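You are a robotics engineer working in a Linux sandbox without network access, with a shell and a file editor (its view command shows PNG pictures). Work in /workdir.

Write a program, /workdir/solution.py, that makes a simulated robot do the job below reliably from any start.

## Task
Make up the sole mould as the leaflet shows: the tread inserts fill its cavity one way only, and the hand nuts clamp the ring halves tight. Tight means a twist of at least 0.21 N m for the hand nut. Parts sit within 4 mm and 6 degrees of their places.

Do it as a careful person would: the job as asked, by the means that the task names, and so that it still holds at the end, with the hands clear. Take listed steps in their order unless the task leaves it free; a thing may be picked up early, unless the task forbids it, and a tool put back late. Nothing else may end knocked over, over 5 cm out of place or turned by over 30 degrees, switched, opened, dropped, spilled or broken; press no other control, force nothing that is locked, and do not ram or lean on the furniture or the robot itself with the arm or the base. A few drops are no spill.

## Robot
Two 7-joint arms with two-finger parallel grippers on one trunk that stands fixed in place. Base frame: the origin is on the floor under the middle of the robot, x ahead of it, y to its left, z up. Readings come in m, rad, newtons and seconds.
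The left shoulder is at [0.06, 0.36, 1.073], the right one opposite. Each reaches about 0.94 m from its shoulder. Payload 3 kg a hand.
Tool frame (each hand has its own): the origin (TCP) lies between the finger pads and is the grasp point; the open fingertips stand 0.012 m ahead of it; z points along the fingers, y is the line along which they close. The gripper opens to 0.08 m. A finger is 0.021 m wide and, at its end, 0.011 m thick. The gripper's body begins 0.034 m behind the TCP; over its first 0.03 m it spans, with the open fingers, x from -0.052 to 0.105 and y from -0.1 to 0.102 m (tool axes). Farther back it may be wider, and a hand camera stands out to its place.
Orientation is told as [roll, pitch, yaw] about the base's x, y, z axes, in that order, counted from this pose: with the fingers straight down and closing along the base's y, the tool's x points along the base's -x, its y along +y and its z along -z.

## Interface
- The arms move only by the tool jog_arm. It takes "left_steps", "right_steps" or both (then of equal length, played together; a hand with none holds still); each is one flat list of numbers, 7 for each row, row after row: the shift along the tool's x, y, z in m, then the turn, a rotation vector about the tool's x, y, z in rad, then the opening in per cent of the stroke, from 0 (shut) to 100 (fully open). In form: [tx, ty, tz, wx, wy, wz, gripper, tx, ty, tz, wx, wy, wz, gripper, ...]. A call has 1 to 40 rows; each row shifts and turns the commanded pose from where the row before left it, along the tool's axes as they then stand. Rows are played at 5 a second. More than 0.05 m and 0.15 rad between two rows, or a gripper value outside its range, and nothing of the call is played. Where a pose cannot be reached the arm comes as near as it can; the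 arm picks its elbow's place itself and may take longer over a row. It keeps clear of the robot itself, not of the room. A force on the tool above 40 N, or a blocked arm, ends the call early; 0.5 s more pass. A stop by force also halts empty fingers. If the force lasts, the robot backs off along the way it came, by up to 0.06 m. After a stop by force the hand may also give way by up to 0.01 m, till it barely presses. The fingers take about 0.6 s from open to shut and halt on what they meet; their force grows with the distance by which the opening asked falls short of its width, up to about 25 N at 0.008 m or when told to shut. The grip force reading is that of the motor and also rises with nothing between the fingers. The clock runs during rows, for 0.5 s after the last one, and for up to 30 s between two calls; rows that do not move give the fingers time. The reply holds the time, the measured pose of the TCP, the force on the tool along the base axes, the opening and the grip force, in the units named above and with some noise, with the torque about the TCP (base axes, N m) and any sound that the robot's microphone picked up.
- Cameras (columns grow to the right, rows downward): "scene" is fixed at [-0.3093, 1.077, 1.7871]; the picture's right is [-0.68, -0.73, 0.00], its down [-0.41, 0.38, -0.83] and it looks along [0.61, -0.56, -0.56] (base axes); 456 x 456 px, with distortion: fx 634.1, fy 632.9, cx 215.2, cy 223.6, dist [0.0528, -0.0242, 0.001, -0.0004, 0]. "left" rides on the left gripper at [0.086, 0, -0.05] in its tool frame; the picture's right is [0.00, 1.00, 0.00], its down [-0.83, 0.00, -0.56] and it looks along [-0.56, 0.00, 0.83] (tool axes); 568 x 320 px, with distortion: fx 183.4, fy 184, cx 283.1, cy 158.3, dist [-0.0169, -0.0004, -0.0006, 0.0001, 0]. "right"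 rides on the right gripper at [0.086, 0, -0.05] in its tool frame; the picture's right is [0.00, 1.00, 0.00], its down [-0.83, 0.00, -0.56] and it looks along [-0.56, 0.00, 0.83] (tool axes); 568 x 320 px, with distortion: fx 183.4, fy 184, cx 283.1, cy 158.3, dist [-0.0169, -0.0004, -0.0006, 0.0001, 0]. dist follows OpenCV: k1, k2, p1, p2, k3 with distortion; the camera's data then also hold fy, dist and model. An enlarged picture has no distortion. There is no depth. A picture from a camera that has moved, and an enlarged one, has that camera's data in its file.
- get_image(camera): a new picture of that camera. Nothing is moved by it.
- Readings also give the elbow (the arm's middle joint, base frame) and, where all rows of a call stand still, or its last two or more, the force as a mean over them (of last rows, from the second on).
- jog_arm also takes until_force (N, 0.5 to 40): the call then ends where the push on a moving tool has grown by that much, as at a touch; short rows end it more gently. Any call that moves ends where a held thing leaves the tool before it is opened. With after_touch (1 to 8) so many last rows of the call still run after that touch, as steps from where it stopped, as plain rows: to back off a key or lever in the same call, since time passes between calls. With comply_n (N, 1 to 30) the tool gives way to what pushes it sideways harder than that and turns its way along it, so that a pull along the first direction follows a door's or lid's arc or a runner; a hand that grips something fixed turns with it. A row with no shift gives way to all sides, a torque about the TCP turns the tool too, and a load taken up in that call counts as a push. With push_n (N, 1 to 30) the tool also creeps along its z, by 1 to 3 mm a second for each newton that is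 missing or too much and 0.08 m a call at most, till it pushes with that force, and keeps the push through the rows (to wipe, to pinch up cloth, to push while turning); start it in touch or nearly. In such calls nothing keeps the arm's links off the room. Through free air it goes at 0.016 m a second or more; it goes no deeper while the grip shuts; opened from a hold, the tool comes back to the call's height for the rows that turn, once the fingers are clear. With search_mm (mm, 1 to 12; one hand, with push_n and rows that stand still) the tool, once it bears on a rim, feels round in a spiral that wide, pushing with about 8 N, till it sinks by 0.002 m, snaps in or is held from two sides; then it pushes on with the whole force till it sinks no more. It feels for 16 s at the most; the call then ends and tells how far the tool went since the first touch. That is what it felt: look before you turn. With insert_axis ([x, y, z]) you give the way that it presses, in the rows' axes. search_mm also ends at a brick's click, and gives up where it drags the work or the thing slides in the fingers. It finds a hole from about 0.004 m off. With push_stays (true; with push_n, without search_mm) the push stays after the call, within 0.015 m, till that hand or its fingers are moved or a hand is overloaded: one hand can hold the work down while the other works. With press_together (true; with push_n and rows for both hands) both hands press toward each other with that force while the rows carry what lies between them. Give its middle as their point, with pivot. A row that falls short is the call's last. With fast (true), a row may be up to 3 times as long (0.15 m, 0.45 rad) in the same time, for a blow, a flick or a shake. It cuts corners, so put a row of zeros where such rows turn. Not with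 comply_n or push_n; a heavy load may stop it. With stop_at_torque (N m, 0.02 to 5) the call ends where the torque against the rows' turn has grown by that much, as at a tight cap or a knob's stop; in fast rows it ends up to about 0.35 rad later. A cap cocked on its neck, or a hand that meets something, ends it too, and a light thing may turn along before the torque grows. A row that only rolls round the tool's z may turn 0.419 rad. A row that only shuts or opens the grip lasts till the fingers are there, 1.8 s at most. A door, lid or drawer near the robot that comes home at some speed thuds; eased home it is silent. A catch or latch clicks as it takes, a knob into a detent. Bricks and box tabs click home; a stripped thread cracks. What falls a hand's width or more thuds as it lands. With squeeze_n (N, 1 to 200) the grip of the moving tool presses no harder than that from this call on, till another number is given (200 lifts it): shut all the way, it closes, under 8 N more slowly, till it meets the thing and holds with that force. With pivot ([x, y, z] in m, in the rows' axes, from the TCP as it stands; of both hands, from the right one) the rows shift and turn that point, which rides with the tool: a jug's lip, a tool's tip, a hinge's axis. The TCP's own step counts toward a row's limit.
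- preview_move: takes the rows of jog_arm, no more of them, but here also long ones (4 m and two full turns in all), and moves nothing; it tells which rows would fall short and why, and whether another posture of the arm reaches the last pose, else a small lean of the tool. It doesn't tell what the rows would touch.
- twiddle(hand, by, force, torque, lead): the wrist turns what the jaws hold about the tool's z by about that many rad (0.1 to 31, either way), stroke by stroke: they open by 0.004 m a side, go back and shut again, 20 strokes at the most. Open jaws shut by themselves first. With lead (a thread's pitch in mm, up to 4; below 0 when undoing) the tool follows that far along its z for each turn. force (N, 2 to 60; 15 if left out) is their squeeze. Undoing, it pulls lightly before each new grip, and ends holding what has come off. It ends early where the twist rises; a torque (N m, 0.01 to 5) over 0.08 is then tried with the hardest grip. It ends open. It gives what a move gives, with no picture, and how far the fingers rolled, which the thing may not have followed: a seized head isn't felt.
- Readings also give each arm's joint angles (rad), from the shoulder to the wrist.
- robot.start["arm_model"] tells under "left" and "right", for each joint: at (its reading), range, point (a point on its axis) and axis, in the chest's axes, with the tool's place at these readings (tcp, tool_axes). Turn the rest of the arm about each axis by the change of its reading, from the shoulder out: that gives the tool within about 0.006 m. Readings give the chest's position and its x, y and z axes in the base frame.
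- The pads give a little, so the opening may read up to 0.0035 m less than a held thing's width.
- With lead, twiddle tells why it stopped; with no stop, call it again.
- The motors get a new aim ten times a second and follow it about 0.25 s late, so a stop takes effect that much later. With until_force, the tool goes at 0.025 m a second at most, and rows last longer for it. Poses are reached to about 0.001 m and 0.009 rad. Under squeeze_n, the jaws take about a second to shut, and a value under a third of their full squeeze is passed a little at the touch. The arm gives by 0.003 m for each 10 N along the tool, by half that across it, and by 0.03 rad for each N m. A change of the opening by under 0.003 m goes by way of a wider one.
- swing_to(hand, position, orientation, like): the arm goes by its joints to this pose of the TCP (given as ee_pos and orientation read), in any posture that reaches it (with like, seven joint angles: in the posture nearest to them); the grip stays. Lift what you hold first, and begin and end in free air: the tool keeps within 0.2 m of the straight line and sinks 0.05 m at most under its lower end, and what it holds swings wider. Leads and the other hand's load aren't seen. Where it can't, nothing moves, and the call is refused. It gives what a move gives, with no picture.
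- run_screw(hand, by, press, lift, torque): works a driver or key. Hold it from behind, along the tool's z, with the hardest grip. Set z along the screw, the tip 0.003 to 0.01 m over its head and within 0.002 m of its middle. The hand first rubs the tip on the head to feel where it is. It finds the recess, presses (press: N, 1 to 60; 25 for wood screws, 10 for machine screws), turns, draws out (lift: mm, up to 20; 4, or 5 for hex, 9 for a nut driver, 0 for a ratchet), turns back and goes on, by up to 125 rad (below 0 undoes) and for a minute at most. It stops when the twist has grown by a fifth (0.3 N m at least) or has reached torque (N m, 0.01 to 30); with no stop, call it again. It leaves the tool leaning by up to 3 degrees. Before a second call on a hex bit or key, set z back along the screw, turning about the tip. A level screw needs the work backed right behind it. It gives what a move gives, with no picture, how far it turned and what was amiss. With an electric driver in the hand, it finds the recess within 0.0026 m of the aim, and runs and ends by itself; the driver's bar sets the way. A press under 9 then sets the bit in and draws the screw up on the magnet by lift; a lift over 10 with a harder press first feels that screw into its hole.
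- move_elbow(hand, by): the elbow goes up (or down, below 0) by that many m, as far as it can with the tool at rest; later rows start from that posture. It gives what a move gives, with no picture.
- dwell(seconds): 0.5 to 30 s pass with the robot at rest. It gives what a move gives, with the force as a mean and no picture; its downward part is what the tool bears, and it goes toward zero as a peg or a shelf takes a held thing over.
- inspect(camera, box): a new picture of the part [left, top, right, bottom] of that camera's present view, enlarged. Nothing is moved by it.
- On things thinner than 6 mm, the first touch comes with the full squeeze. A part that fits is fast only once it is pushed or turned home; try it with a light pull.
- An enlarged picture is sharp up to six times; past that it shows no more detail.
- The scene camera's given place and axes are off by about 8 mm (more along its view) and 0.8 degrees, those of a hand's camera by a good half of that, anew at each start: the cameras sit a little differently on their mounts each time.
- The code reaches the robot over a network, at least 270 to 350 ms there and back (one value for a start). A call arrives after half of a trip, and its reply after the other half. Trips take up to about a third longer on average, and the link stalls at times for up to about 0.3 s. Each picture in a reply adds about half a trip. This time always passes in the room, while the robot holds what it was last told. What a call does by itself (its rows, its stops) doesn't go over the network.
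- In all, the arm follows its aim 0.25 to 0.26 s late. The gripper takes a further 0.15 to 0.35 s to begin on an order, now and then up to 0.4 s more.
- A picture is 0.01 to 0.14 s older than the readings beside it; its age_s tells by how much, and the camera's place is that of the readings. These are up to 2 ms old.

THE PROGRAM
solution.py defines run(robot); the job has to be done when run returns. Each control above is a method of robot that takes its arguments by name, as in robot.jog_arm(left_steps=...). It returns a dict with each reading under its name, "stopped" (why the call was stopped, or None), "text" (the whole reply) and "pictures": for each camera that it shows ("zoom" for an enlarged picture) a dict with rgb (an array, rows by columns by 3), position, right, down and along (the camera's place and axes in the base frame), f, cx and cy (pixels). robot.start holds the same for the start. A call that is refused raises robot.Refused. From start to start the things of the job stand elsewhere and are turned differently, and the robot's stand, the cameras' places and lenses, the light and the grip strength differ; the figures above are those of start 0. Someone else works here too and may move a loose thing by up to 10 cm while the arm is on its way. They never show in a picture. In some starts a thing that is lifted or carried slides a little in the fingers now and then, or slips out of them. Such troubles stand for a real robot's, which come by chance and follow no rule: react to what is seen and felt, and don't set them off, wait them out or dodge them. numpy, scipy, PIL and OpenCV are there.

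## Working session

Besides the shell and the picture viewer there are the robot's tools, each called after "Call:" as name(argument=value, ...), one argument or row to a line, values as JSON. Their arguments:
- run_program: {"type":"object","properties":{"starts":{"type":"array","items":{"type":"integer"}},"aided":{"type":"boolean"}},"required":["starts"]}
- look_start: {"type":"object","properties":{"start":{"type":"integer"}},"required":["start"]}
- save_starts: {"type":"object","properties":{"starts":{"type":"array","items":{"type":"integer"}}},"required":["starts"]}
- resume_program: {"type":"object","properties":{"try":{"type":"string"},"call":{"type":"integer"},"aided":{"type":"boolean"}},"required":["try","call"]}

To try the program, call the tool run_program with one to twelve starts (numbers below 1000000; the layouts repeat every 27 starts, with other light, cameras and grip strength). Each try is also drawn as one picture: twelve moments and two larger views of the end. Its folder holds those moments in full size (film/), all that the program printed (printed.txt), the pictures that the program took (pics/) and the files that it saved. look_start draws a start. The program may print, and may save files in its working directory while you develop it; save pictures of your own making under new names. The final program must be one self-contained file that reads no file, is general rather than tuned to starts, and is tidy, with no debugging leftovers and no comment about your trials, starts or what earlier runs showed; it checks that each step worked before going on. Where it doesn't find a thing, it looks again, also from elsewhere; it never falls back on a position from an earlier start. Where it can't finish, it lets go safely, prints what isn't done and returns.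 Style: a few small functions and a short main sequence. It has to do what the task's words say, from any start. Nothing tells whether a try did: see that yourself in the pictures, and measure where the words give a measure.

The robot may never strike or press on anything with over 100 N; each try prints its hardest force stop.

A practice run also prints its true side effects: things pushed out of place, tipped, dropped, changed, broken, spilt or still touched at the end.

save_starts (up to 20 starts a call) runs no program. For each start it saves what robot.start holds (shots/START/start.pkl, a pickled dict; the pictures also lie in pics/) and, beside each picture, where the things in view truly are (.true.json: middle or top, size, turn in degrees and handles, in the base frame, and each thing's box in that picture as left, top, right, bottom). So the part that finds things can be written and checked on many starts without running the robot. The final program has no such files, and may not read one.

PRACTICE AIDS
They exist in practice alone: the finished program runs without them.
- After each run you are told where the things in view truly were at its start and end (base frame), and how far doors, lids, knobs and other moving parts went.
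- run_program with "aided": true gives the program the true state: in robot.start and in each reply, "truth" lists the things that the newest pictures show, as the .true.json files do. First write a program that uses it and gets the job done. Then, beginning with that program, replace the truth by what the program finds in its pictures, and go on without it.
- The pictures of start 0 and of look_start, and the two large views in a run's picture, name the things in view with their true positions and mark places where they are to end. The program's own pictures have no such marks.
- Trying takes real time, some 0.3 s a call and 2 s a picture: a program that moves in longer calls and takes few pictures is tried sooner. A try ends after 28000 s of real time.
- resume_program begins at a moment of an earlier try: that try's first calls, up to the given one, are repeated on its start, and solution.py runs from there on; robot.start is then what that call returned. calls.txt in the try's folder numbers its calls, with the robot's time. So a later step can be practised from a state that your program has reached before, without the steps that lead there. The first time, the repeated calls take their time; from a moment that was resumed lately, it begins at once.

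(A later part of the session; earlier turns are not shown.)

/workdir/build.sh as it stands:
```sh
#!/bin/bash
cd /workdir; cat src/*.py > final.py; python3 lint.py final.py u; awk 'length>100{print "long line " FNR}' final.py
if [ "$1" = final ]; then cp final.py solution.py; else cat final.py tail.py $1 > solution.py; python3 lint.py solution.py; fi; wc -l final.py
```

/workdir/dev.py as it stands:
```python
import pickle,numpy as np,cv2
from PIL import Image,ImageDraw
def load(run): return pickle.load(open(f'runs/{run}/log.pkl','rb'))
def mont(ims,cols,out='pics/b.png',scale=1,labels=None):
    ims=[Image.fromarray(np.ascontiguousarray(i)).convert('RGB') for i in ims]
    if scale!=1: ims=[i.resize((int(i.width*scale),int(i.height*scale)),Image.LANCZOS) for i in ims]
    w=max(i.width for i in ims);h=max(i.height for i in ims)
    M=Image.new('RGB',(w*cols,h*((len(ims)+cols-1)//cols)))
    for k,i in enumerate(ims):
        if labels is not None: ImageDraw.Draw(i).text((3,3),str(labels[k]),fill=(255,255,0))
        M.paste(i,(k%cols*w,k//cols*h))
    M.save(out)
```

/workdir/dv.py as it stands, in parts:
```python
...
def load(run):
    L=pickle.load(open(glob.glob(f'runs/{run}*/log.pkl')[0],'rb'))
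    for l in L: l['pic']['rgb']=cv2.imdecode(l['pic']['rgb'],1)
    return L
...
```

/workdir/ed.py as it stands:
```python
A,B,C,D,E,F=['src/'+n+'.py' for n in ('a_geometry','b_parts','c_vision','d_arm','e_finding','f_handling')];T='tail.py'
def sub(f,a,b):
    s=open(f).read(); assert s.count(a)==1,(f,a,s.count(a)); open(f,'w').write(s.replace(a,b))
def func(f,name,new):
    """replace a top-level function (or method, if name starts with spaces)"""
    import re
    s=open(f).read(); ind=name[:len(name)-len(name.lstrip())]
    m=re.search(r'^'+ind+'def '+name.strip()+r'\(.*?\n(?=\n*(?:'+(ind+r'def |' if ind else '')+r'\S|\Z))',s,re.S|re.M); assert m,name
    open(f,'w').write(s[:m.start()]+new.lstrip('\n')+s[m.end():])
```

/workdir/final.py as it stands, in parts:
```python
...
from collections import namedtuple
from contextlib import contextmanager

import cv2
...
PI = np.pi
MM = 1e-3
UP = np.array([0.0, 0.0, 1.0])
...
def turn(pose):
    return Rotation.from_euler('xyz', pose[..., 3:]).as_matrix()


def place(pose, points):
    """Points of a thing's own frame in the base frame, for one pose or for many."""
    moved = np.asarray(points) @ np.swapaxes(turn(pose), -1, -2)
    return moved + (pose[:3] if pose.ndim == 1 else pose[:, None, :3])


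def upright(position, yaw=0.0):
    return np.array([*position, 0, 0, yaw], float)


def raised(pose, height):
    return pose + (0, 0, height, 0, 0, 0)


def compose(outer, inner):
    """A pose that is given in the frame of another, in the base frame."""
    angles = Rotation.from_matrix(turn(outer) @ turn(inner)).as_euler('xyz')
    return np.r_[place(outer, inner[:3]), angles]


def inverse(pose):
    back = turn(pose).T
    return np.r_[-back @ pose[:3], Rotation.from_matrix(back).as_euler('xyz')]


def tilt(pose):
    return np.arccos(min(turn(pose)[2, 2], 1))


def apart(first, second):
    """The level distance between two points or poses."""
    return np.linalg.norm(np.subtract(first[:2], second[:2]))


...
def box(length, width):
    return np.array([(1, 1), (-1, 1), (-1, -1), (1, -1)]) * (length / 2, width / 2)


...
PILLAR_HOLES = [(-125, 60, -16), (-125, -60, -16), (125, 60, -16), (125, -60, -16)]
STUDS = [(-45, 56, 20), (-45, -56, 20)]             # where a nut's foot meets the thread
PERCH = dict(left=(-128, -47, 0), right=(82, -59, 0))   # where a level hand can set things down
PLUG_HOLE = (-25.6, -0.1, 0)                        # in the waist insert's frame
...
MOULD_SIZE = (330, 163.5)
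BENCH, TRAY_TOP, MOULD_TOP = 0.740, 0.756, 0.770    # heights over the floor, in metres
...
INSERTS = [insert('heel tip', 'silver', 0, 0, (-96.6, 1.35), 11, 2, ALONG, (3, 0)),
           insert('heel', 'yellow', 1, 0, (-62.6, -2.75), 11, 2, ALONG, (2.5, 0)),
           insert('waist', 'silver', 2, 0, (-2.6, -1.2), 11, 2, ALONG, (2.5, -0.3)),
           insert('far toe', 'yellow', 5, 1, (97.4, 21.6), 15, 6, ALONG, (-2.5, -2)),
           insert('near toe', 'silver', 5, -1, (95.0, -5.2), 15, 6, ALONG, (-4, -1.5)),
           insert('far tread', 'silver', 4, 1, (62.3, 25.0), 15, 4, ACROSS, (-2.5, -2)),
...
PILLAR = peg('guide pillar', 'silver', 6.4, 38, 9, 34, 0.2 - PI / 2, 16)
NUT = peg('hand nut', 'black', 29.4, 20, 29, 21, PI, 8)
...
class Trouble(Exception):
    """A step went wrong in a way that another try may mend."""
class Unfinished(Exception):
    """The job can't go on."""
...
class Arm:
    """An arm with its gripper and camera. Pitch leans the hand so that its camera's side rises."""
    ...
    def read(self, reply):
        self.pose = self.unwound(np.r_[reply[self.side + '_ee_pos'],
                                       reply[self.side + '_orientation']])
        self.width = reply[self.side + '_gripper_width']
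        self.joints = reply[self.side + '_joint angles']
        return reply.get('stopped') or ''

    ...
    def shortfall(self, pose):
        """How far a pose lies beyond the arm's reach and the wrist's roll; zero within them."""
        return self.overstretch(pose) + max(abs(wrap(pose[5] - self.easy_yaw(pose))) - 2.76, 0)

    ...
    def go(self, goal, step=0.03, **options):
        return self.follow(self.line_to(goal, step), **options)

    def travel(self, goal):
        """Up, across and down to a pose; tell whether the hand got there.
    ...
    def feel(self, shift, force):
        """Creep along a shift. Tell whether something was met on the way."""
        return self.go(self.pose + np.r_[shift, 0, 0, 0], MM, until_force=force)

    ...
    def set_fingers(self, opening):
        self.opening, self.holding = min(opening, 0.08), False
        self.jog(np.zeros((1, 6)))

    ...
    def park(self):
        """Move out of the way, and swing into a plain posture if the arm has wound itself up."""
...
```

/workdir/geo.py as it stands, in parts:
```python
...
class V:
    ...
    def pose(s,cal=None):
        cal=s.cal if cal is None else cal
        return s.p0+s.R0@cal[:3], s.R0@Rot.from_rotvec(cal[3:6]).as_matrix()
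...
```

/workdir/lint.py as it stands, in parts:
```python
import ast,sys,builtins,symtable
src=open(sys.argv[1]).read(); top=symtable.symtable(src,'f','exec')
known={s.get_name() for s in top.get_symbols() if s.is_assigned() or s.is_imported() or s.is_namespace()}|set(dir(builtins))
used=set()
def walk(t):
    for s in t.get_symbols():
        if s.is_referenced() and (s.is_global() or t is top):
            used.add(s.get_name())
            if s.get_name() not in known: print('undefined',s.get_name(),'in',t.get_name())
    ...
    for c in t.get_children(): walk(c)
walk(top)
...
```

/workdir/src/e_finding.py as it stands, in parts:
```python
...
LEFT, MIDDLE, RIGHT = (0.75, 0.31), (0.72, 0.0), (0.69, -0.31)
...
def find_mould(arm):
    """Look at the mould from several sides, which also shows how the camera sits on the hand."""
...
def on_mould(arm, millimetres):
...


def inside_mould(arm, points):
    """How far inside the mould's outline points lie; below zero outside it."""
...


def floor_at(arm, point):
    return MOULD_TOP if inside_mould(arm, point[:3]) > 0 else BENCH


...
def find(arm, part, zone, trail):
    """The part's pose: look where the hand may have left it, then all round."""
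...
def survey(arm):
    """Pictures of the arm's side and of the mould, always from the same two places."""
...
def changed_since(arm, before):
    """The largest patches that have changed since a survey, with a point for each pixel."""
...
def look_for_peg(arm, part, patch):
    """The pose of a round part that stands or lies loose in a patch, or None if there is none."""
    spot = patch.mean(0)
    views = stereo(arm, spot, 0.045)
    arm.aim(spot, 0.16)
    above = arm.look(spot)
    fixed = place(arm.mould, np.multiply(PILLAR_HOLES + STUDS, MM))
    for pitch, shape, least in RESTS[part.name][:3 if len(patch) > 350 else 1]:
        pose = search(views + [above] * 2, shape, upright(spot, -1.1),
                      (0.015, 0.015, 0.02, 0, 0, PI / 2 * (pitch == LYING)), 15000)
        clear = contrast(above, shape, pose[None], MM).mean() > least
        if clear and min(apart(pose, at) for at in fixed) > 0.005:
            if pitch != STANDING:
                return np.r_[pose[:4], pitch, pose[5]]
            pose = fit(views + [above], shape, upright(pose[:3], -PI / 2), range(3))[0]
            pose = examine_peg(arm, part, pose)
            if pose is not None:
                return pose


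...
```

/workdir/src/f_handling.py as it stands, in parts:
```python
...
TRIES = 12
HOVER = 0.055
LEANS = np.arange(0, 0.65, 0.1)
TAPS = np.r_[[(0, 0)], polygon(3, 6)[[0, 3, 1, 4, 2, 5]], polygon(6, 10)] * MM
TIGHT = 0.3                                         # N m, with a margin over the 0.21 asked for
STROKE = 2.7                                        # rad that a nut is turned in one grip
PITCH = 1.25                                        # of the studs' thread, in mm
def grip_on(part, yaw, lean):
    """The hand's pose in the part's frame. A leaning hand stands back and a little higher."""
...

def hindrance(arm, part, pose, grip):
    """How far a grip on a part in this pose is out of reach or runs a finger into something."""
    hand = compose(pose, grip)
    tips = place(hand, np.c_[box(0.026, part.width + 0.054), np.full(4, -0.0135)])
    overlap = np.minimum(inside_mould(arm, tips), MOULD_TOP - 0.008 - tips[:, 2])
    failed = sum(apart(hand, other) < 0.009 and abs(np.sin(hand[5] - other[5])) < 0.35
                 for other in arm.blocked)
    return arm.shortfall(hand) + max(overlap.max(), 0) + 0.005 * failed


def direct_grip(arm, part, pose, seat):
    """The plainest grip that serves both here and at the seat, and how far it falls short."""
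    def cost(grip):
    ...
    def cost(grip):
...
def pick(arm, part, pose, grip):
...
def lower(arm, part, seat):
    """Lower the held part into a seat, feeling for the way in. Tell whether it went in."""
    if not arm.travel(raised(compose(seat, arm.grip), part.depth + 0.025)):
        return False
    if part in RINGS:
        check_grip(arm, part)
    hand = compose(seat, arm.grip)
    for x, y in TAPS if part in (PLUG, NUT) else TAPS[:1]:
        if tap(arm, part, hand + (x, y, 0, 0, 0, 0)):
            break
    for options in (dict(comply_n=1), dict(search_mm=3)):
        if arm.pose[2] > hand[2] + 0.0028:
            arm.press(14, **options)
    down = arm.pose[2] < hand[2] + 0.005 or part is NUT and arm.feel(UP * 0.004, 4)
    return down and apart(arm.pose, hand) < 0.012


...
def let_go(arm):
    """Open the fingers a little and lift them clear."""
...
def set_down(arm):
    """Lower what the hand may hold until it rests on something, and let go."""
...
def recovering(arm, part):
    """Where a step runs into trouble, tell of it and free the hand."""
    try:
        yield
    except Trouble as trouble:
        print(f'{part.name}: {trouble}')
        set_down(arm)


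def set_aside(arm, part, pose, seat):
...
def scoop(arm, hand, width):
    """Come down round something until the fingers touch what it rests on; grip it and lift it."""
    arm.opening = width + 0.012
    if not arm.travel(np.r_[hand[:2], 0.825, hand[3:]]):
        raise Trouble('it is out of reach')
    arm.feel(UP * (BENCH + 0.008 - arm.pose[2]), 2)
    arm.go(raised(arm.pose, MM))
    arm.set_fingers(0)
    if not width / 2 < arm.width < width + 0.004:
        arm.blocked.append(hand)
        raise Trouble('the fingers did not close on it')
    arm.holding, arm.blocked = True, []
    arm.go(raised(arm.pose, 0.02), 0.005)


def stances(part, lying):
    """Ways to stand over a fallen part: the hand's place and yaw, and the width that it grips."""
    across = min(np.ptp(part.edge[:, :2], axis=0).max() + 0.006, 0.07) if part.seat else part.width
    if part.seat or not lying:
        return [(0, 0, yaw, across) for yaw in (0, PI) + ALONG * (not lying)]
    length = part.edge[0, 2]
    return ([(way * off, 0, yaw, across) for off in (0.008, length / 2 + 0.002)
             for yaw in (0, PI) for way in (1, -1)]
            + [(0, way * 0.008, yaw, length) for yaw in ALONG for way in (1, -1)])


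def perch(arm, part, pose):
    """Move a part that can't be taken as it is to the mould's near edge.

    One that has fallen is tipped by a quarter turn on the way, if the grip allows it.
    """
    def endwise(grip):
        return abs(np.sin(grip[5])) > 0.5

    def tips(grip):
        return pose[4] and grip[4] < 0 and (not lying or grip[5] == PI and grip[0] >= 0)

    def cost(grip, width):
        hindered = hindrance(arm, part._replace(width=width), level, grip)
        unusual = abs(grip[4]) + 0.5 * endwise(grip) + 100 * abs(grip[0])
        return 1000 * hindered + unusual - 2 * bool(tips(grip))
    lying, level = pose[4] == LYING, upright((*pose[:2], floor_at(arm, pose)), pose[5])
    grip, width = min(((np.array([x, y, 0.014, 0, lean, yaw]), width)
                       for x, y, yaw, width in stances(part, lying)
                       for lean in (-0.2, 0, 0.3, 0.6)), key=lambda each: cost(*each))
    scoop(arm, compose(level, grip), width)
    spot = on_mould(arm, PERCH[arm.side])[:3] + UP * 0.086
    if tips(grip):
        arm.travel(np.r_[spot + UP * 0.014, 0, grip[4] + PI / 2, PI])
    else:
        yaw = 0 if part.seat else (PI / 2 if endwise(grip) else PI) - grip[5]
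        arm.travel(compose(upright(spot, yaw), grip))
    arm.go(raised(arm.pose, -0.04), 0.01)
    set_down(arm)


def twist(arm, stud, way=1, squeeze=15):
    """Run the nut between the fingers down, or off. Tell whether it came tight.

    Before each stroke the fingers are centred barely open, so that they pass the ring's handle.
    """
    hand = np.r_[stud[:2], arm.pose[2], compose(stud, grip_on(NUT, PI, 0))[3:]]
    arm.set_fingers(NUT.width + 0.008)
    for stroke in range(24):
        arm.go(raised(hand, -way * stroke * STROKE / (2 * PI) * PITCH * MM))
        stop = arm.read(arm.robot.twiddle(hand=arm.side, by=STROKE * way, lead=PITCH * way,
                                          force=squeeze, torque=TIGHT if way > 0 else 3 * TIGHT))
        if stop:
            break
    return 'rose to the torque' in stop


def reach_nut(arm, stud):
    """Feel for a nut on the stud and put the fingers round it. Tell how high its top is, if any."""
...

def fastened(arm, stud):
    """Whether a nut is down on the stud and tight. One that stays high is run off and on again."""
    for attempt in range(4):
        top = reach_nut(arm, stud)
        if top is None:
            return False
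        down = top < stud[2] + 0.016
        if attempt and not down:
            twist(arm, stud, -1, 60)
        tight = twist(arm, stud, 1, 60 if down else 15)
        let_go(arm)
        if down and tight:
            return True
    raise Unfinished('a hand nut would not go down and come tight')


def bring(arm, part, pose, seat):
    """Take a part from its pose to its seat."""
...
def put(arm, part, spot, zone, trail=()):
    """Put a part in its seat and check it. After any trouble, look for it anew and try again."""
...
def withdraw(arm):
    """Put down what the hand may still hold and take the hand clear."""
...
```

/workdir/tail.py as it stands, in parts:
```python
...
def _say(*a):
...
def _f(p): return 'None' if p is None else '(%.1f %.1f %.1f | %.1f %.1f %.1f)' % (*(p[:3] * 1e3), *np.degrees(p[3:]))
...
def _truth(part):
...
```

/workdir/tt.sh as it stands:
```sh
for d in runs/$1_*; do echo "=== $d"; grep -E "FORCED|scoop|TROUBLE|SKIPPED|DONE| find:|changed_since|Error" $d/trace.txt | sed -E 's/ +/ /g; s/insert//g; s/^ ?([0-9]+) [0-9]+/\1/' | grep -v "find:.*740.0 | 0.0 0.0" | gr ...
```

```bash
cd /workdir && cp -r src old/src_039 && cat > e40.py <<'EOF'
from ed import *
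sub(A,"from contextlib import contextmanager\n","from contextlib import contextmanager, suppress\n")
sub(B,"PERCH = dict(","BRACKETS = [(-178, 0, -18), (178, 0, -18)]          # the screws that hold the mould to the bench\nPERCH = dict(")
sub(E,"np.multiply(PILLAR_HOLES + STUDS, MM))","np.multiply(PILLAR_HOLES + STUDS + BRACKETS, MM))")
sub(F,"STROKE = 2.7                                        # rad that a nut is turned in one grip",
      "STROKE = 1.65                                       # rad that a nut is turned in one grip")
func(F,'hindrance','''
def hindrance(arm, part, pose, grip):
    """How far a grip on a part in this pose is out of reach or runs the hand into something."""
    hand = compose(pose, grip)
    tips = place(hand, np.c_[box(0.026, part.width + 0.054), np.full(4, -0.0135)])
    overlap = np.minimum(inside_mould(arm, tips), MOULD_TOP - 0.008 - tips[:, 2])
    sag = max(max(floor_at(arm, end) + 0.01, BENCH + 0.022) - end[2]
              for end in place(hand, BODY_ENDS))
    failed = sum(apart(hand, other) < 0.009 and abs(np.sin(hand[5] - other[5])) < 0.35
                 for other in arm.blocked)
    return arm.shortfall(hand) + max(overlap.max(), sag, 0) + 0.005 * failed
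''')
sub(F,"HOVER = 0.055\n","HOVER = 0.055\nBODY_ENDS = [(0, -0.1, 0.034), (0, 0.1, 0.034)]     # of the gripper's body, from the TCP\n")
sub(F,"    down = arm.pose[2] < hand[2] + 0.005 or part is NUT and arm.feel(UP * 0.004, 4)\n",
      "    allowed = 0.007 if part in INSERTS else 0.005\n    down = arm.pose[2] < hand[2] + allowed or part is NUT and arm.feel(UP * 0.004, 4)\n")
sub(F,"""        print(f'{part.name}: {trouble}')
        set_down(arm)
""","""        print(f'{part.name}: {trouble}')
        with suppress(Trouble):
            set_down(arm)
""")
sub(F,"    arm.opening = width + 0.012\n","    arm.opening = min(width + 0.012, 0.08)\n")
func(F,'twist','''
def twist(arm, stud, way=1, squeeze=15):
    """Run the nut between the fingers down, or off. Tell whether it came tight.

    The fingers spring open after each stroke, so the strokes keep them away from the ring's handle.
    """
    hand = np.r_[stud[:2], arm.pose[2], compose(stud, grip_on(NUT, PI + way * STROKE / 2, 0))[3:]]
    arm.set_fingers(NUT.width + 0.008)
    for stroke in range(45):
        arm.go(raised(hand, -way * stroke * STROKE / (2 * PI) * PITCH * MM))
        stop = arm.read(arm.robot.twiddle(hand=arm.side, by=STROKE * way, lead=PITCH * way,
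                                          force=squeeze, torque=TIGHT if way > 0 else 3 * TIGHT))
        if stop:
            break
    arm.set_fingers(NUT.width + 0.008)
    return 'rose to the torque' in stop
''')
func(F,'fastened','''
def fastened(arm, stud):
    """Whether a nut is down on the stud and tight. One that stays high is run off and on again."""
    for attempt in range(4):
        with recovering(arm, NUT):
            top = reach_nut(arm, stud)
            if top is None:
                return False
            down = top < stud[2] + 0.016
            if attempt and not down:
                twist(arm, stud, -1, 60)
            tight = twist(arm, stud, 1, 60 if down else 15)
            let_go(arm)
            if down and tight:
                return True
    raise Unfinished('a hand nut would not go down and come tight')
''')
sub(F,'''def stances(part, lying):''','''def draw_out(arm, pose):
    """Rest the shut fingers on a part that lies against an end of the mould, and draw it away."""
    x, y, _ = place(inverse(arm.mould), pose[:3]) / MM
    start = np.array([np.sign(x) * max(abs(x), MOULD_SIZE[0] / 2 + 12.5), y, 55])
    arm.opening, arm.blocked = 0, []
    if not arm.travel(compose(on_mould(arm, start), upright((0, 0, 0), PI))):
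        raise Trouble('it is out of reach')
    arm.feel(UP * (BENCH + 0.008 - arm.pose[2]), 2)
    way = turn(arm.mould) @ (0.012 * np.sign(x), 0.025 * np.sign(y), 0)
    arm.go(arm.pose + np.r_[way, 0, 0, 0], 0.003, push_n=3)
    arm.go(raised(arm.pose, HOVER))


def stances(part, lying):''')
sub(F,'''    scoop(arm, compose(level, grip), width)
''','''    if lying and not part.seat and cornered(arm, pose) and cost(grip, width) > 4:
        return draw_out(arm, pose)
    scoop(arm, compose(level, grip), width)
''')
EOF
python3 e40.py; grep -n "guide pillar" runs/039_start3/trace.txt | grep -E "scoop|TROUBLE| find:|perch" | cut -c1-220 | tail -40
```

```text
146: 712  1311       find:guide pillar (697.1 -249.2 744.0 | 0.0 0.0 -89.7) 
148: 719  1326         lower:guide pillar TROUBLE it slipped out of the fingers (694.4 -251.7 843.9 | -0.3 17.5 191.2) w 0.1
159: 772  1404       find:guide pillar (697.5 -249.8 744.0 | 0.0 0.0 -89.8) 
171: 802  1469       bring:guide pillar TROUBLE it did not go in (698.0 -247.6 786.8 | 0.9 17.2 191.6) w 8.5
178: 820  1497       find:guide pillar (696.5 -247.6 744.0 | 0.0 0.0 -89.8) 
189: 864  1565       find:guide pillar (697.2 -294.2 744.0 | 0.0 0.0 -89.8) 
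192: 872  1584         lower:guide pillar TROUBLE it slipped out of the fingers (661.0 -71.0 843.7 | -0.1 -0.2 191.8) w 0.0
199: 895  1617       find:guide pillar (686.2 -177.9 771.7 | 0.0 0.0 -90.0) 
200: 900  1629         grasp:guide pillar TROUBLE the fingers did not close on it (685.5 -179.8 805.5 | -0.3 -0.1 191.8) w 0.0
206: 920  1657       find:guide pillar (656.2 -172.3 773.4 | 0.0 90.0 0.3) 
214: 950  1723       find:guide pillar (659.5 -171.3 742.2 | 0.0 90.0 0.5) 
222: 980  1787       find:guide pillar (685.4 -177.2 773.7 | 0.0 0.0 -90.0) 
223: 985  1799         grasp:guide pillar TROUBLE the fingers did not close on it (687.3 -176.8 805.9 | -0.1 0.0 191.3) w 0.0
229:1005  1827       find:guide pillar (655.5 -171.5 742.1 | 0.0 90.0 -0.2) 
236:1030  1882       find:guide pillar (659.6 -172.1 742.9 | 0.0 90.0 0.5) 
243:1057  1942       find:guide pillar (655.2 -172.2 747.6 | 0.0 90.0 0.3) 
250:1083  1998       find:guide pillar (658.1 -171.9 750.7 | 0.0 90.0 0.0) 
257:1109  2054       find:guide pillar (659.3 -171.8 742.7 | 0.0 90.0 -0.2) 
264:1136  2114       find:guide pillar (655.9 -171.8 748.4 | 0.0 90.0 1.0) 
271:1163  2174       find:guide pillar (659.0 -171.8 747.7 | 0.0 90.0 -0.2) 
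282:1197  2242       find:guide pillar (697.2 -336.5 744.0 | 0.0 0.0 -89.8) 
294:1245  2310       find:guide pillar (697.4 -380.9 744.0 | 0.0 0.0 -89.8) 
```

```bash
cd /workdir && sed -n 192,275p runs/039_start3/trace.txt | grep -E "scoop|TROUBLE|changed|look_for_peg" | cut -c1-230
```

```text
 872  1584         lower:guide pillar TROUBLE it slipped out of the fingers (661.0 -71.0 843.7 | -0.1 -0.2 191.8) w 0.0
 883  1601       changed_since [(515, 661.0, -177.0)]
 895  1617         look_for_peg:guide pillar (686.2 -177.9 771.7 | 0.0 0.0 -90.0) at [ 660.8 -177. ][([0.656, -0.171, 0.745], -90.0, 90)]
 900  1629         grasp:guide pillar TROUBLE the fingers did not close on it (685.5 -179.8 805.5 | -0.3 -0.1 191.8) w 0.0
 911  1647       changed_since [(503, 659.0, -177.0), (97, 720.0, -91.0)]
 920  1657         look_for_peg:guide pillar (656.2 -172.3 773.4 | 0.0 90.0 0.3) at [ 658.9 -176.9][([0.656, -0.171, 0.745], -90.0, 90)]
 926  1688         scoop TROUBLE the fingers did not close on it (655.7 -180.3 764.5 | 0.2 0.1 90.4) w 0.1
 938  1707       changed_since [(561, 660.0, -178.0), (369, 700.0, -91.0)]
 950  1723         look_for_peg:guide pillar (659.5 -171.3 742.2 | 0.0 90.0 0.5) at [ 659.7 -178.2][([0.656, -0.171, 0.745], -90.0, 90)]
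 956  1751         scoop TROUBLE the fingers did not close on it (660.4 -179.9 765.6 | 0.1 0.1 90.8) w 0.0
 968  1770       changed_since [(531, 660.0, -177.0)]
 980  1787         look_for_peg:guide pillar (685.4 -177.2 773.7 | 0.0 0.0 -90.0) at [ 660.4 -177.2][([0.656, -0.171, 0.745], -90.0, 90)]
 985  1799         grasp:guide pillar TROUBLE the fingers did not close on it (687.3 -176.8 805.9 | -0.1 0.0 191.3) w 0.0
 996  1817       changed_since [(481, 659.0, -179.0), (414, 700.0, -92.0)]
1005  1827         look_for_peg:guide pillar (655.5 -171.5 742.1 | 0.0 90.0 -0.2) at [ 658.5 -178.5][([0.656, -0.171, 0.745], -90.0, 90)]
1010  1854         scoop TROUBLE the fingers did not close on it (657.1 -161.2 785.8 | 0.0 34.5 89.9) w 0.0
1021  1872       changed_since [(529, 659.0, -178.0), (131, 670.0, -71.0)]
1030  1882         look_for_peg:guide pillar (659.6 -172.1 742.9 | 0.0 90.0 0.5) at [ 659.1 -178. ][([0.656, -0.171, 0.745], -90.0, 90)]
1036  1913         scoop TROUBLE the fingers did not close on it (660.0 -181.8 764.6 | -0.3 0.1 90.7) w 0.2
1048  1932       changed_since [(498, 659.0, -177.0), (466, 700.0, -89.0), (87, 709.0, -106.0), (76, 700.0, -101.0)]
1057  1942         look_for_peg:guide pillar (655.2 -172.2 747.6 | 0.0 90.0 0.3) at [ 659.5 -176.8][([0.656, -0.171, 0.745], -90.0, 90)]
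1063  1970         scoop TROUBLE the fingers did not close on it (655.6 -163.0 787.8 | 0.0 34.5 90.5) w 0.1
1074  1988       changed_since [(532, 659.0, -178.0)]
1083  1998         look_for_peg:guide pillar (658.1 -171.9 750.7 | 0.0 90.0 0.0) at [ 659.1 -177.5][([0.656, -0.171, 0.745], -90.0, 90)]
1089  2026         scoop TROUBLE the fingers did not close on it (657.7 -162.8 786.2 | 0.2 34.5 90.4) w 0.1
1100  2044       changed_since [(514, 659.0, -177.0), (75, 721.0, -92.0), (65, 669.0, -69.0)]
1109  2054         look_for_peg:guide pillar (659.3 -171.8 742.7 | 0.0 90.0 -0.2) at [ 659.2 -176.8][([0.656, -0.171, 0.745], -90.0, 90)]
1115  2086         scoop TROUBLE the fingers did not close on it (657.7 -177.6 762.7 | -0.1 -0.1 90.2) w 0.0
1127  2104       changed_since [(502, 660.0, -178.0)]
1136  2114         look_for_peg:guide pillar (655.9 -171.8 748.4 | 0.0 90.0 1.0) at [ 659.8 -178.2][([0.656, -0.171, 0.745], -90.0, 90)]
1142  2146         scoop TROUBLE the fingers did not close on it (657.5 -179.6 763.8 | -0.5 0.2 91.1) w 0.0
1154  2164       changed_since [(516, 658.0, -177.0), (96, 720.0, -92.0), (71, 696.0, -89.0)]
1163  2174         look_for_peg:guide pillar (659.0 -171.8 747.7 | 0.0 90.0 -0.2) at [ 658.3 -177.1][([0.656, -0.171, 0.745], -90.0, 90)]
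1168  2200         scoop TROUBLE the fingers did not close on it (659.9 -159.9 787.3 | 0.2 34.7 90.4) w 0.0
```

```bash
cd /workdir && cat > e41.py <<'EOF'
from ed import *
sub(F,'''    if lying and not part.seat and cornered(arm, pose) and cost(grip, width) > 4:
        return draw_out(arm, pose)
''','''    if lying and not part.seat and at_an_end(arm, pose) and hindered(grip, width) > 0.004:
        return draw_out(arm, pose)
''')
sub(F,'''    def cost(grip, width):
        hindered = hindrance(arm, part._replace(width=width), level, grip)
        unusual = abs(grip[4]) + 0.5 * endwise(grip) + 100 * abs(grip[0])
        return 1000 * hindered + unusual - 2 * bool(tips(grip))
''','''    def hindered(grip, width):
        return hindrance(arm, part._replace(width=width), level, grip)

    def cost(grip, width):
        unusual = abs(grip[4]) + 0.5 * endwise(grip) + 100 * abs(grip[0])
        return 1000 * hindered(grip, width) + unusual - 2 * bool(tips(grip))
''')
sub(E,'''def floor_at(arm, point):''','''def at_an_end(arm, point):
    """Whether a point lies close against the mould's heel end or its toe end."""
    return 0 < abs(place(inverse(arm.mould), point[:3])[0]) / MM - MOULD_SIZE[0] / 2 < 15


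def floor_at(arm, point):''')
EOF
python3 e41.py
cat > x9.py <<'EOF'

# test: lay a pillar in the corner beside the bracket, then recover it; then nuts only
def _run(robot):
    left, right = Arm(robot, 'left'), Arm(robot, 'right')
    left.park(); find_mould(right); arm = right
    rng = np.random.default_rng(int(abs(arm.mount[3]) * 1e7))
    for k, foot in enumerate(PILLAR_HOLES[:2]):
        before = survey(arm)
        pose = find(arm, PILLAR, RIGHT, [])
        side = rng.choice([-1, 1])
        # grip with the hand leaning, then lean the other way so that the pillar lies down
        grip = grip_on(PILLAR, -PI / 2, 0.6)
        grip[2] -= 0.004
        pick(arm, PILLAR, pose, grip)
        arm.go(raised(arm.pose, 0.09))
        goal = compose(on_mould(arm, (174, side * 35, 0)), np.array([0, 0, 0, 0, 0, 0]))
        # pillar axis along base x, top toward +x or -x
        lying = np.r_[goal[0] + 0.019, goal[1] - 0.004, 0.752, 0, -PI / 2, 0]
        best = None
        for roll in np.arange(0, 2 * PI, PI / 2):
            p = compose(lying, upright((0, 0, 0), roll)); h = compose(p, arm.grip)
            if tilt(h) < 1.1 and (best is None or tilt(h) < tilt(best)): best = h
        _say('hand', _f(best))
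        arm.travel(raised(best, 0.05)); arm.feel(-UP * 0.06, 2)
        let_go(arm)
        arm.go(raised(arm.pose, 0.06))
        # push it against the wall
        arm.opening = 0
        arm.travel(np.r_[goal[0], goal[1] - 0.04, 0.83, 0, 0, PI / 2]); arm.feel(UP * (0.7545 - 0.83), 2)
        arm.feel(np.array([0, 0.04, 0]), 2); arm.go(arm.pose + (0, -0.002, 0.08, 0, 0, 0))
        trail = changed_since(arm, before)
        _say('FORCED', _truth(PILLAR))
        put(arm, PILLAR, foot, RIGHT, trail[:2])
    withdraw(right)
EOF
./build.sh x9.py
```

```text
unused: ['run']
1351 final.py
```

Call:
run_program(
  starts=[4,32,34,35],
  aided=true,
)

```text
start 4: the program ran to its end; ended at 555 s after 271 calls; force stops 0; side effects: none; picture: runs/040_start4/film.png
truly, at the start (base frame, m): heel tip insert middle [0.717, 0.328, 0.75], turned 90.0 degrees; heel insert middle [0.833, 0.239, 0.75], turned -75.0 degrees; waist insert middle [0.658, 0.418, 0.75], turned -65.0 degrees; size plug middle [0.662, -0.328, 0.767], turned -88.0 degrees; ball insert middle [0.877, 0.384, 0.75], turned 23.0 degrees; ball insert middle [0.609, 0.195, 0.75], turned -39.0 degrees; tread insert middle [0.745, 0.391, 0.75], turned -90.0 degrees; tread insert middle [0.798, 0.322, 0.75], turned 155.0 degrees; toe insert middle [0.64, 0.305, 0.75], turned -132.0 degrees; toe insert middle [0.758, 0.254, 0.75], turned -98.0 degrees; guide pillar middle [0.698, -0.249, 0.763], turned -90.0 degrees; guide pillar middle [0.698, -0.293, 0.763], turned -90.0 degrees; guide pillar middle [0.698, -0.337, 0.763], turned -90.0 degrees; guide pillar middle [0.698, -0.381, 0.763], turned -90.0 degrees; ring half middle [0.891, 0.035, 0.755], turned -98.0 degrees; ring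 half middle [0.871, -0.294, 0.755], turned -101.0 degrees
truly, at the end (base frame, m): heel tip insert middle [0.717, 0.328, 0.75], turned 90.0 degrees; heel insert middle [0.833, 0.239, 0.75], turned -75.0 degrees; waist insert middle [0.658, 0.418, 0.75], turned -65.0 degrees; size plug middle [0.662, -0.328, 0.767], turned -88.0 degrees; ball insert middle [0.877, 0.384, 0.75], turned 23.0 degrees; ball insert middle [0.609, 0.195, 0.75], turned -39.0 degrees; tread insert middle [0.745, 0.391, 0.75], turned -90.0 degrees; tread insert middle [0.798, 0.322, 0.75], turned 155.0 degrees; toe insert middle [0.64, 0.305, 0.75], turned -132.0 degrees; toe insert middle [0.758, 0.254, 0.75], turned -98.0 degrees; guide pillar middle [0.656, -0.208, 0.745], turned 89.0 degrees; guide pillar middle [0.75, 0.125, 0.773], turned -90.0 degrees; guide pillar middle [0.726, -0.17, 0.745], turned 90.0 degrees; guide pillar middle [0.63, 0.125, 0.773], turned -90.0 degrees; ring half middle [0.891, 0.035, 0.755], turned -98.0 degrees; ring half middle [0.871, -0.294, 0.755], turned -101.0 degrees
solution.py:1447: UserWarning: Gimbal lock detected. Setting third angle to zero since it is not possible to uniquely determine all angles.
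  try: _run(_Proxy(robot))
guide pillar: the fingers did not close on it
guide pillar: the fingers did not close on it

start 32: the program ran to its end; ended at 542 s after 266 calls; force stops 0; side effects: none; picture: runs/040_start32/film.png
truly, at the start (base frame, m): heel tip insert middle [0.726, 0.351, 0.75], turned 71.0 degrees; heel insert middle [0.811, 0.111, 0.75], turned -88.0 degrees; waist insert middle [0.634, 0.44, 0.75], turned -70.0 degrees; size plug middle [0.648, -0.309, 0.767], turned -73.0 degrees; ball insert middle [0.857, 0.394, 0.75], turned -4.0 degrees; ball insert middle [0.616, 0.201, 0.75], turned -11.0 degrees; tread insert middle [0.733, 0.436, 0.75], turned -96.0 degrees; tread insert middle [0.751, 0.272, 0.75], turned 169.0 degrees; toe insert middle [0.641, 0.303, 0.75], turned -99.0 degrees; toe insert middle [0.822, 0.217, 0.75], turned -75.0 degrees; guide pillar middle [0.698, -0.249, 0.763], turned -90.0 degrees; guide pillar middle [0.698, -0.293, 0.763], turned -90.0 degrees; guide pillar middle [0.698, -0.337, 0.763], turned -90.0 degrees; guide pillar middle [0.698, -0.381, 0.763], turned -90.0 degrees; ring half middle [0.911, 0.074, 0.755], turned -92.0 degrees; ring half middle [0.911, -0.267, 0.755], turned -81.0 degrees
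truly, at the end (base frame, m): heel tip insert middle [0.726, 0.351, 0.75], turned 71.0 degrees; heel insert middle [0.811, 0.111, 0.75], turned -88.0 degrees; waist insert middle [0.634, 0.44, 0.75], turned -70.0 degrees; size plug middle [0.648, -0.309, 0.767], turned -73.0 degrees; ball insert middle [0.857, 0.394, 0.75], turned -4.0 degrees; ball insert middle [0.616, 0.201, 0.75], turned -11.0 degrees; tread insert middle [0.733, 0.436, 0.75], turned -96.0 degrees; tread insert middle [0.751, 0.272, 0.75], turned 169.0 degrees; toe insert middle [0.641, 0.303, 0.75], turned -99.0 degrees; toe insert middle [0.822, 0.217, 0.75], turned -75.0 degrees; guide pillar middle [0.656, -0.17, 0.745], turned 90.0 degrees; guide pillar middle [0.75, 0.125, 0.773], turned -91.0 degrees; guide pillar middle [0.726, -0.17, 0.745], turned 90.0 degrees; guide pillar middle [0.63, 0.125, 0.773], turned -90.0 degrees; ring half middle [0.911, 0.074, 0.755], turned -92.0 degrees; ring half middle [0.911, -0.267, 0.755], turned -81.0 degrees
solution.py:1447: UserWarning: Gimbal lock detected. Setting third angle to zero since it is not possible to uniquely determine all angles.
  try: _run(_Proxy(robot))
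guide pillar: the fingers did not close on it
guide pillar: the fingers did not close on it

start 34: the program ran to its end; ended at 548 s after 268 calls; force stops 0; side effects: none; picture: runs/040_start34/film.png
truly, at the start (base frame, m): heel tip insert middle [0.725, 0.32, 0.75], turned 68.0 degrees; heel insert middle [0.89, 0.232, 0.75], turned -95.0 degrees; waist insert middle [0.634, 0.408, 0.75], turned -66.0 degrees; size plug middle [0.638, -0.314, 0.767], turned -88.0 degrees; ball insert middle [0.829, 0.427, 0.75], turned 10.0 degrees; ball insert middle [0.601, 0.187, 0.75], turned -14.0 degrees; tread insert middle [0.737, 0.446, 0.75], turned -71.0 degrees; tread insert middle [0.808, 0.274, 0.75], turned 158.0 degrees; toe insert middle [0.616, 0.313, 0.75], turned -107.0 degrees; toe insert middle [0.72, 0.234, 0.75], turned -95.0 degrees; guide pillar middle [0.698, -0.249, 0.763], turned -90.0 degrees; guide pillar middle [0.698, -0.293, 0.763], turned -90.0 degrees; guide pillar middle [0.698, -0.337, 0.763], turned -90.0 degrees; guide pillar middle [0.698, -0.381, 0.763], turned -90.0 degrees; ring half middle [0.838, 0.039, 0.755], turned -89.0 degrees; ring half middle [0.839, -0.314, 0.755], turned -91.0 degrees
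truly, at the end (base frame, m): heel tip insert middle [0.725, 0.32, 0.75], turned 68.0 degrees; heel insert middle [0.89, 0.232, 0.75], turned -95.0 degrees; waist insert middle [0.634, 0.408, 0.75], turned -66.0 degrees; size plug middle [0.638, -0.314, 0.767], turned -88.0 degrees; ball insert middle [0.829, 0.427, 0.75], turned 10.0 degrees; ball insert middle [0.601, 0.187, 0.75], turned -14.0 degrees; tread insert middle [0.737, 0.446, 0.75], turned -71.0 degrees; tread insert middle [0.808, 0.274, 0.75], turned 158.0 degrees; toe insert middle [0.616, 0.313, 0.75], turned -107.0 degrees; toe insert middle [0.72, 0.234, 0.75], turned -95.0 degrees; guide pillar middle [0.75, 0.125, 0.773], turned -117.0 degrees; guide pillar middle [0.726, -0.172, 0.745], turned 90.0 degrees; guide pillar middle [0.63, 0.125, 0.773], turned -90.0 degrees; guide pillar middle [0.698, -0.381, 0.763], turned -90.0 degrees; ring half middle [0.838, 0.039, 0.755], turned -89.0 degrees; ring half middle [0.839, -0.314, 0.755], turned -91.0 degrees
solution.py:1447: UserWarning: Gimbal lock detected. Setting third angle to zero since it is not possible to uniquely determine all angles.
  try: _run(_Proxy(robot))
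guide pillar: the fingers did not close on it

start 35: the program ran to its end; ended at 516 s after 259 calls; force stops 0; side effects: none; picture: runs/040_start35/film.png
truly, at the start (base frame, m): heel tip insert middle [0.72, 0.315, 0.75], turned 72.0 degrees; heel insert middle [0.865, 0.249, 0.75], turned -42.0 degrees; waist insert middle [0.629, 0.412, 0.75], turned -76.0 degrees; size plug middle [0.645, -0.315, 0.767], turned -90.0 degrees; ball insert middle [0.863, 0.408, 0.75], turned -21.0 degrees; ball insert middle [0.635, 0.231, 0.75], turned -39.0 degrees; tread insert middle [0.729, 0.425, 0.75], turned -124.0 degrees; tread insert middle [0.82, 0.339, 0.75], turned 160.0 degrees; toe insert middle [0.622, 0.311, 0.75], turned -137.0 degrees; toe insert middle [0.765, 0.235, 0.75], turned -93.0 degrees; guide pillar middle [0.698, -0.249, 0.763], turned -90.0 degrees; guide pillar middle [0.698, -0.293, 0.763], turned -90.0 degrees; guide pillar middle [0.698, -0.337, 0.763], turned -90.0 degrees; guide pillar middle [0.698, -0.381, 0.763], turned -90.0 degrees; ring half middle [0.892, 0.04, 0.755], turned -83.0 degrees; ring half middle [0.855, -0.318, 0.755], turned -99.0 degrees
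truly, at the end (base frame, m): heel tip insert middle [0.72, 0.315, 0.75], turned 72.0 degrees; heel insert middle [0.865, 0.249, 0.75], turned -42.0 degrees; waist insert middle [0.629, 0.412, 0.75], turned -76.0 degrees; size plug middle [0.645, -0.315, 0.767], turned -90.0 degrees; ball insert middle [0.863, 0.408, 0.75], turned -21.0 degrees; ball insert middle [0.635, 0.231, 0.75], turned -39.0 degrees; tread insert middle [0.729, 0.425, 0.75], turned -124.0 degrees; tread insert middle [0.82, 0.339, 0.75], turned 160.0 degrees; toe insert middle [0.622, 0.311, 0.75], turned -137.0 degrees; toe insert middle [0.765, 0.235, 0.75], turned -93.0 degrees; guide pillar middle [0.657, -0.173, 0.745], turned 90.0 degrees; guide pillar middle [0.75, 0.125, 0.773], turned -90.0 degrees; guide pillar middle [0.729, -0.17, 0.745], turned 90.0 degrees; guide pillar middle [0.63, 0.125, 0.773], turned -90.0 degrees; ring half middle [0.892, 0.04, 0.755], turned -83.0 degrees; ring half middle [0.855, -0.318, 0.755], turned -99.0 degrees
solution.py:1447: UserWarning: Gimbal lock detected. Setting third angle to zero since it is not possible to uniquely determine all angles.
  try: _run(_Proxy(robot))
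guide pillar: the fingers did not close on it
guide pillar: the fingers did not close on it
```

```bash
cd /workdir && for s in 4 32 34 35; do echo == $s; grep -E "FORCED|scoop|TROUBLE|changed|look_for_peg|find:|perch|DONE" runs/040_start$s/trace.txt | sed -E 's/ +/ /g' | cut -c1-200; done
```

```text
== 4
 48 83 find:guide pillar (698.5 -249.5 744.0 | 0.0 0.0 -90.1) 
 73 154 changed_since [(1035, 660.0, -196.0), (1005, 660.0, -213.0), (628, 698.0, -113.0), (181, 746.0, -159.0)]
 73 154 FORCED [([0.656, -0.208, 0.745], 89.0, 90), ([0.698, -0.293, 0.763], -90.0, 0), ([0.698, -0.337, 0.763], -90.0, 0), ([0.698, -0.381, 0.763], -90.0, 0)]
 88 175 look_for_peg:guide pillar (655.0 -209.0 743.6 | 0.0 90.0 -0.1) at [ 660.2 -195.6][([0.656, -0.208, 0.745], 89.0, 90)]
 88 175 find:guide pillar (655.0 -209.0 743.6 | 0.0 90.0 -0.1) 
 94 204 scoop TROUBLE the fingers did not close on it (661.1 -210.1 771.0 | -0.2 -11.3 179.9) w 0.0
 106 224 changed_since [(71, 747.0, -136.0)]
 115 234 look_for_peg:guide pillar None at [ 746.8 -135.8][([0.656, -0.208, 0.745], 89.0, 90)]
 124 248 find:guide pillar (696.8 -293.1 744.0 | 0.0 0.0 -90.0) 
 147 291 put:guide pillar DONE
 165 317 find:guide pillar (699.4 -337.6 744.0 | 0.0 0.0 -90.0) 
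 191 392 changed_since [(611, 725.0, -177.0), (161, 664.0, -201.0), (63, 697.0, -340.0)]
 191 392 FORCED [([0.656, -0.208, 0.745], 89.0, 90), ([0.75, 0.125, 0.773], -90.0, 0), ([0.726, -0.17, 0.745], 90.0, 90), ([0.698, -0.381, 0.763], -90.0, 0)]
 206 413 look_for_peg:guide pillar (724.1 -171.1 744.1 | 0.0 90.0 0.3) at [ 724.8 -176.8][([0.656, -0.208, 0.745], 89.0, 90), ([0.726, -0.17, 0.745], 90.0, 90)]
 206 413 find:guide pillar (724.1 -171.1 744.1 | 0.0 90.0 0.3) 
 212 449 scoop TROUBLE the fingers did not close on it (726.3 -178.3 765.4 | 0.0 -11.5 -89.4) w 0.0
 224 474 changed_since []
 239 493 find:guide pillar (699.2 -381.1 744.0 | 0.0 0.0 -89.9) 
 268 546 put:guide pillar DONE
== 32
 48 83 find:guide pillar (699.4 -249.2 744.0 | 0.0 0.0 -90.2) 
 74 161 changed_since [(440, 662.0, -175.0), (368, 695.0, -114.0), (151, 748.0, -121.0), (108, 633.0, -120.0)]
 74 161 FORCED [([0.656, -0.17, 0.745], 90.0, 90), ([0.698, -0.293, 0.763], -90.0, 0), ([0.698, -0.337, 0.763], -90.0, 0), ([0.698, -0.381, 0.763], -90.0, 0)]
 92 188 look_for_peg:guide pillar (689.0 -176.5 751.2 | 0.0 0.0 -90.0) at [ 661.7 -175.1][([0.656, -0.17, 0.745], 90.0, 90)]
 92 188 find:guide pillar (689.0 -176.5 751.2 | 0.0 0.0 -90.0) 
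 97 201 grasp:guide pillar TROUBLE the fingers did not close on it (687.1 -175.9 786.6 | -0.2 16.6 191.8) w 0.0
 108 220 changed_since []
 117 232 find:guide pillar (698.1 -292.8 744.0 | 0.0 0.0 -90.2) 
 144 279 put:guide pillar DONE
 162 306 find:guide pillar (697.5 -336.4 744.0 | 0.0 0.0 -90.2) 
 188 381 changed_since [(503, 726.0, -175.0)]
 188 381 FORCED [([0.656, -0.17, 0.745], 90.0, 90), ([0.75, 0.125, 0.773], -91.0, 0), ([0.726, -0.17, 0.745], 90.0, 90), ([0.698, -0.381, 0.763], -90.0, 0)]
 203 402 look_for_peg:guide pillar (724.8 -170.4 770.5 | 0.0 90.0 0.8) at [ 726. -175.4][([0.656, -0.17, 0.745], 90.0, 90), ([0.726, -0.17, 0.745], 90.0, 90)]
 203 402 find:guide pillar (724.8 -170.4 770.5 | 0.0 90.0 0.8) 
 209 440 scoop TROUBLE the fingers did not close on it (724.7 -179.4 765.9 | 0.1 -11.6 -89.0) w 0.0
 221 465 changed_since []
 236 484 find:guide pillar (697.6 -380.6 744.0 | 0.0 0.0 -90.2) 
 263 532 put:guide pillar DONE
== 34
 48 82 find:guide pillar (699.1 -249.3 744.0 | 0.0 0.0 -89.9) 
 74 157 changed_since [(992, 745.0, -259.0)]
 74 157 FORCED [([0.746, -0.259, 0.745], -97.0, 90), ([0.698, -0.293, 0.763], -90.0, 0), ([0.698, -0.337, 0.763], -90.0, 0), ([0.698, -0.381, 0.763], -90.0, 0)]
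 92 183 look_for_peg:guide pillar (745.7 -257.7 744.9 | 0.0 90.0 -6.9) at [ 745.4 -258.6][([0.746, -0.259, 0.745], -97.0, 90)]
 92 183 find:guide pillar (745.7 -257.7 744.9 | 0.0 90.0 -6.9) 
 99 213 scoop (753.6 -258.6 754.0 | 0.0 -11.5 173.1) -> z 756.0 w 8.9/9.0
 106 233 perch:guide pillar (632.8 -81.8 850.8 | 0.0 78.5 180.2)
 115 247 changed_since [(647, 642.0, -82.0), (555, 643.0, -84.0), (835, 747.0, -259.0)]
 127 263 look_for_peg:guide pillar (643.2 -82.7 763.9 | 0.0 0.0 -90.0) at [641.8 -82.3][([0.642, -0.082, 0.789], -118.0, 180)]
 127 263 find:guide pillar (643.2 -82.7 763.9 | 0.0 0.0 -90.0) 
 150 304 put:guide pillar DONE
 165 326 find:guide pillar (698.9 -294.3 744.0 | 0.0 0.0 -90.0) 
 191 402 changed_since [(891, 725.0, -176.0), (62, 696.0, -296.0)]
 191 402 FORCED [([0.75, 0.125, 0.773], -117.0, 180), ([0.726, -0.172, 0.745], 90.0, 90), ([0.698, -0.337, 0.763], -90.0, 0), ([0.698, -0.381, 0.763], -90.0, 0)]
 206 421 look_for_peg:guide pillar (727.1 -173.2 748.8 | 0.0 90.0 0.0) at [ 725.1 -176.5][([0.75, 0.125, 0.773], -117.0, 180), ([0.726, -0.172, 0.745], 90.0, 90)]
 206 421 find:guide pillar (727.1 -173.2 748.8 | 0.0 90.0 0.0) 
 212 453 scoop TROUBLE the fingers did not close on it (727.0 -180.9 763.8 | 0.3 -0.1 90.6) w 0.0
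 224 473 changed_since []
 236 488 find:guide pillar (698.4 -337.8 744.0 | 0.0 0.0 -89.9) 
 265 538 put:guide pillar DONE
== 35
 48 79 find:guide pillar (697.9 -248.5 744.0 | 0.0 0.0 -90.0) 
 74 156 changed_since [(806, 661.0, -177.0), (79, 696.0, -247.0)]
 74 156 FORCED [([0.657, -0.173, 0.745], 90.0, 90), ([0.698, -0.293, 0.763], -90.0, 0), ([0.698, -0.337, 0.763], -90.0, 0), ([0.698, -0.381, 0.763], -90.0, 0)]
 89 175 look_for_peg:guide pillar (657.9 -172.4 749.3 | 0.0 90.0 0.6) at [ 660.9 -177.3][([0.657, -0.173, 0.745], 90.0, 90)]
 89 175 find:guide pillar (657.9 -172.4 749.3 | 0.0 90.0 0.6) 
 95 208 scoop TROUBLE the fingers did not close on it (657.7 -180.7 763.8 | -0.2 0.2 90.6) w 0.2
 107 226 changed_since []
 116 238 find:guide pillar (698.4 -292.3 744.0 | 0.0 0.0 -89.9) 
 137 277 put:guide pillar DONE
 155 303 find:guide pillar (699.2 -336.7 744.0 | 0.0 0.0 -89.8) 
 181 375 changed_since [(677, 729.0, -175.0), (118, 698.0, -339.0)]
 181 375 FORCED [([0.657, -0.173, 0.745], 90.0, 90), ([0.75, 0.125, 0.773], -90.0, 0), ([0.729, -0.17, 0.745], 90.0, 90), ([0.698, -0.381, 0.763], -90.0, 0)]
 196 394 look_for_peg:guide pillar (724.5 -170.8 772.9 | 0.0 90.0 -0.6) at [ 729.3 -175.3][([0.657, -0.173, 0.745], 90.0, 90), ([0.729, -0.17, 0.745], 90.0, 90)]
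 196 394 find:guide pillar (724.5 -170.8 772.9 | 0.0 90.0 -0.6) 
 202 425 scoop TROUBLE the fingers did not close on it (723.6 -178.3 763.2 | 0.1 -0.2 89.3) w 0.0
 214 444 changed_since []
 229 461 find:guide pillar (698.2 -381.0 744.0 | 0.0 0.0 -89.8) 
 256 506 put:guide pillar DONE
```

```bash
cd /workdir && cat > q1.py <<'EOF'
exec(open('dv.py').read().split("if __name__")[0])
L=load('040_start34')
ims=[]
for e in L:
    if 'look_for_peg' in e['tag'] and e['n']<130: print(e['n'],e['tag'],e['pic']['rgb'].shape); ims.append(e)
mont([e['pic']['rgb'] for e in ims[:6]],3) if 0 else None
import cv2
im=[cv2.resize(e['pic']['rgb'],(568,320)) for e in ims[:6]]
cv2.imwrite('pics/b.png',np.vstack([np.hstack(im[:3]),np.hstack(im[3:6])])[...,::-1])
EOF
python3 q1.py; sed -n 1,30p dv.py
```

```text
83 put:guide pillar > find:guide pillar > look_for_peg:guide pillar (319, 568, 3)
86 put:guide pillar > find:guide pillar > look_for_peg:guide pillar (319, 568, 3)
89 put:guide pillar > find:guide pillar > look_for_peg:guide pillar (319, 568, 3)
92 put:guide pillar > find:guide pillar > look_for_peg:guide pillar > examine_peg:guide pillar (319, 568, 3)
118 put:guide pillar > find:guide pillar > look_for_peg:guide pillar (319, 568, 3)
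121 put:guide pillar > find:guide pillar > look_for_peg:guide pillar (319, 568, 3)
124 put:guide pillar > find:guide pillar > look_for_peg:guide pillar (319, 568, 3)
127 put:guide pillar > find:guide pillar > look_for_peg:guide pillar > examine_peg:guide pillar (319, 568, 3)
import sys,time,glob,pickle
exec(open('final.py').read())
from dev import mont
np.set_printoptions(precision=2,suppress=True,linewidth=200)
def load(run):
    L=pickle.load(open(glob.glob(f'runs/{run}*/log.pkl')[0],'rb'))
    for l in L: l['pic']['rgb']=cv2.imdecode(l['pic']['rgb'],1)
    return L
def view(l): return View(l['pic'],l['mount'],l['gain'])
SH={p.name:p for p in INSERTS+[BLUE_RING,RED_RING,PLUG,PILLAR,NUT]}
def draw(v,shape=None,pose=None,im=None,col=(255,0,255)):
    im=np.uint8(v.rgb.clip(0,255)) if im is None else im
    if shape is not None:
        for u in v.project(place(pose,shape.edge[:,:3])):
            if abs(u).max()<5000: cv2.circle(im,(int(round(u[0])),int(round(u[1]))),1,col,-1)
    return im
def show(L,cols=3,scale=1):
    ims=[]
    for l in L:
        v=view(l); im=draw(v)
        for n,p0,p,q in l.get('fits',[])[:1]:
            if n in SH: draw(v,SH[n],p,im)
        ims.append(im)
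    mont(ims,cols,scale=scale,labels=['%d %s %s'%(l['n'],l['tag'][-70:],' '.join('%.2f'%f[3] for f in l.get('fits',[]))) for l in L])
KEY={(0.044,0.059):0,(0.044,0.06):1,(0.058,0.072):2,(0.042,0.041):8,(0.035,0.043):7,(0.036,0.044):6,(0.044,0.04):5,(0.045,0.041):4,(0.04,0.033):3,(0.29,0.087):9,(0.29,0.076):10,(0.014,0.014):11}
CEN=[(-99,1.4),(-62.7,.3),(-17.5,-1.4),(101.2,23.6),(99.7,-9.2),(63.1,23.8),(63.5,-14.4),(25.6,20.4),(25.4,-18),(0,-32),(0,37.7)]
PARTS=INSERTS+[BLUE_RING,RED_RING,PLUG]
def true_pose(l,i):
    for t in l['truth'] or []:
        if KEY.get(tuple(t['size'][:2]))==i:
```

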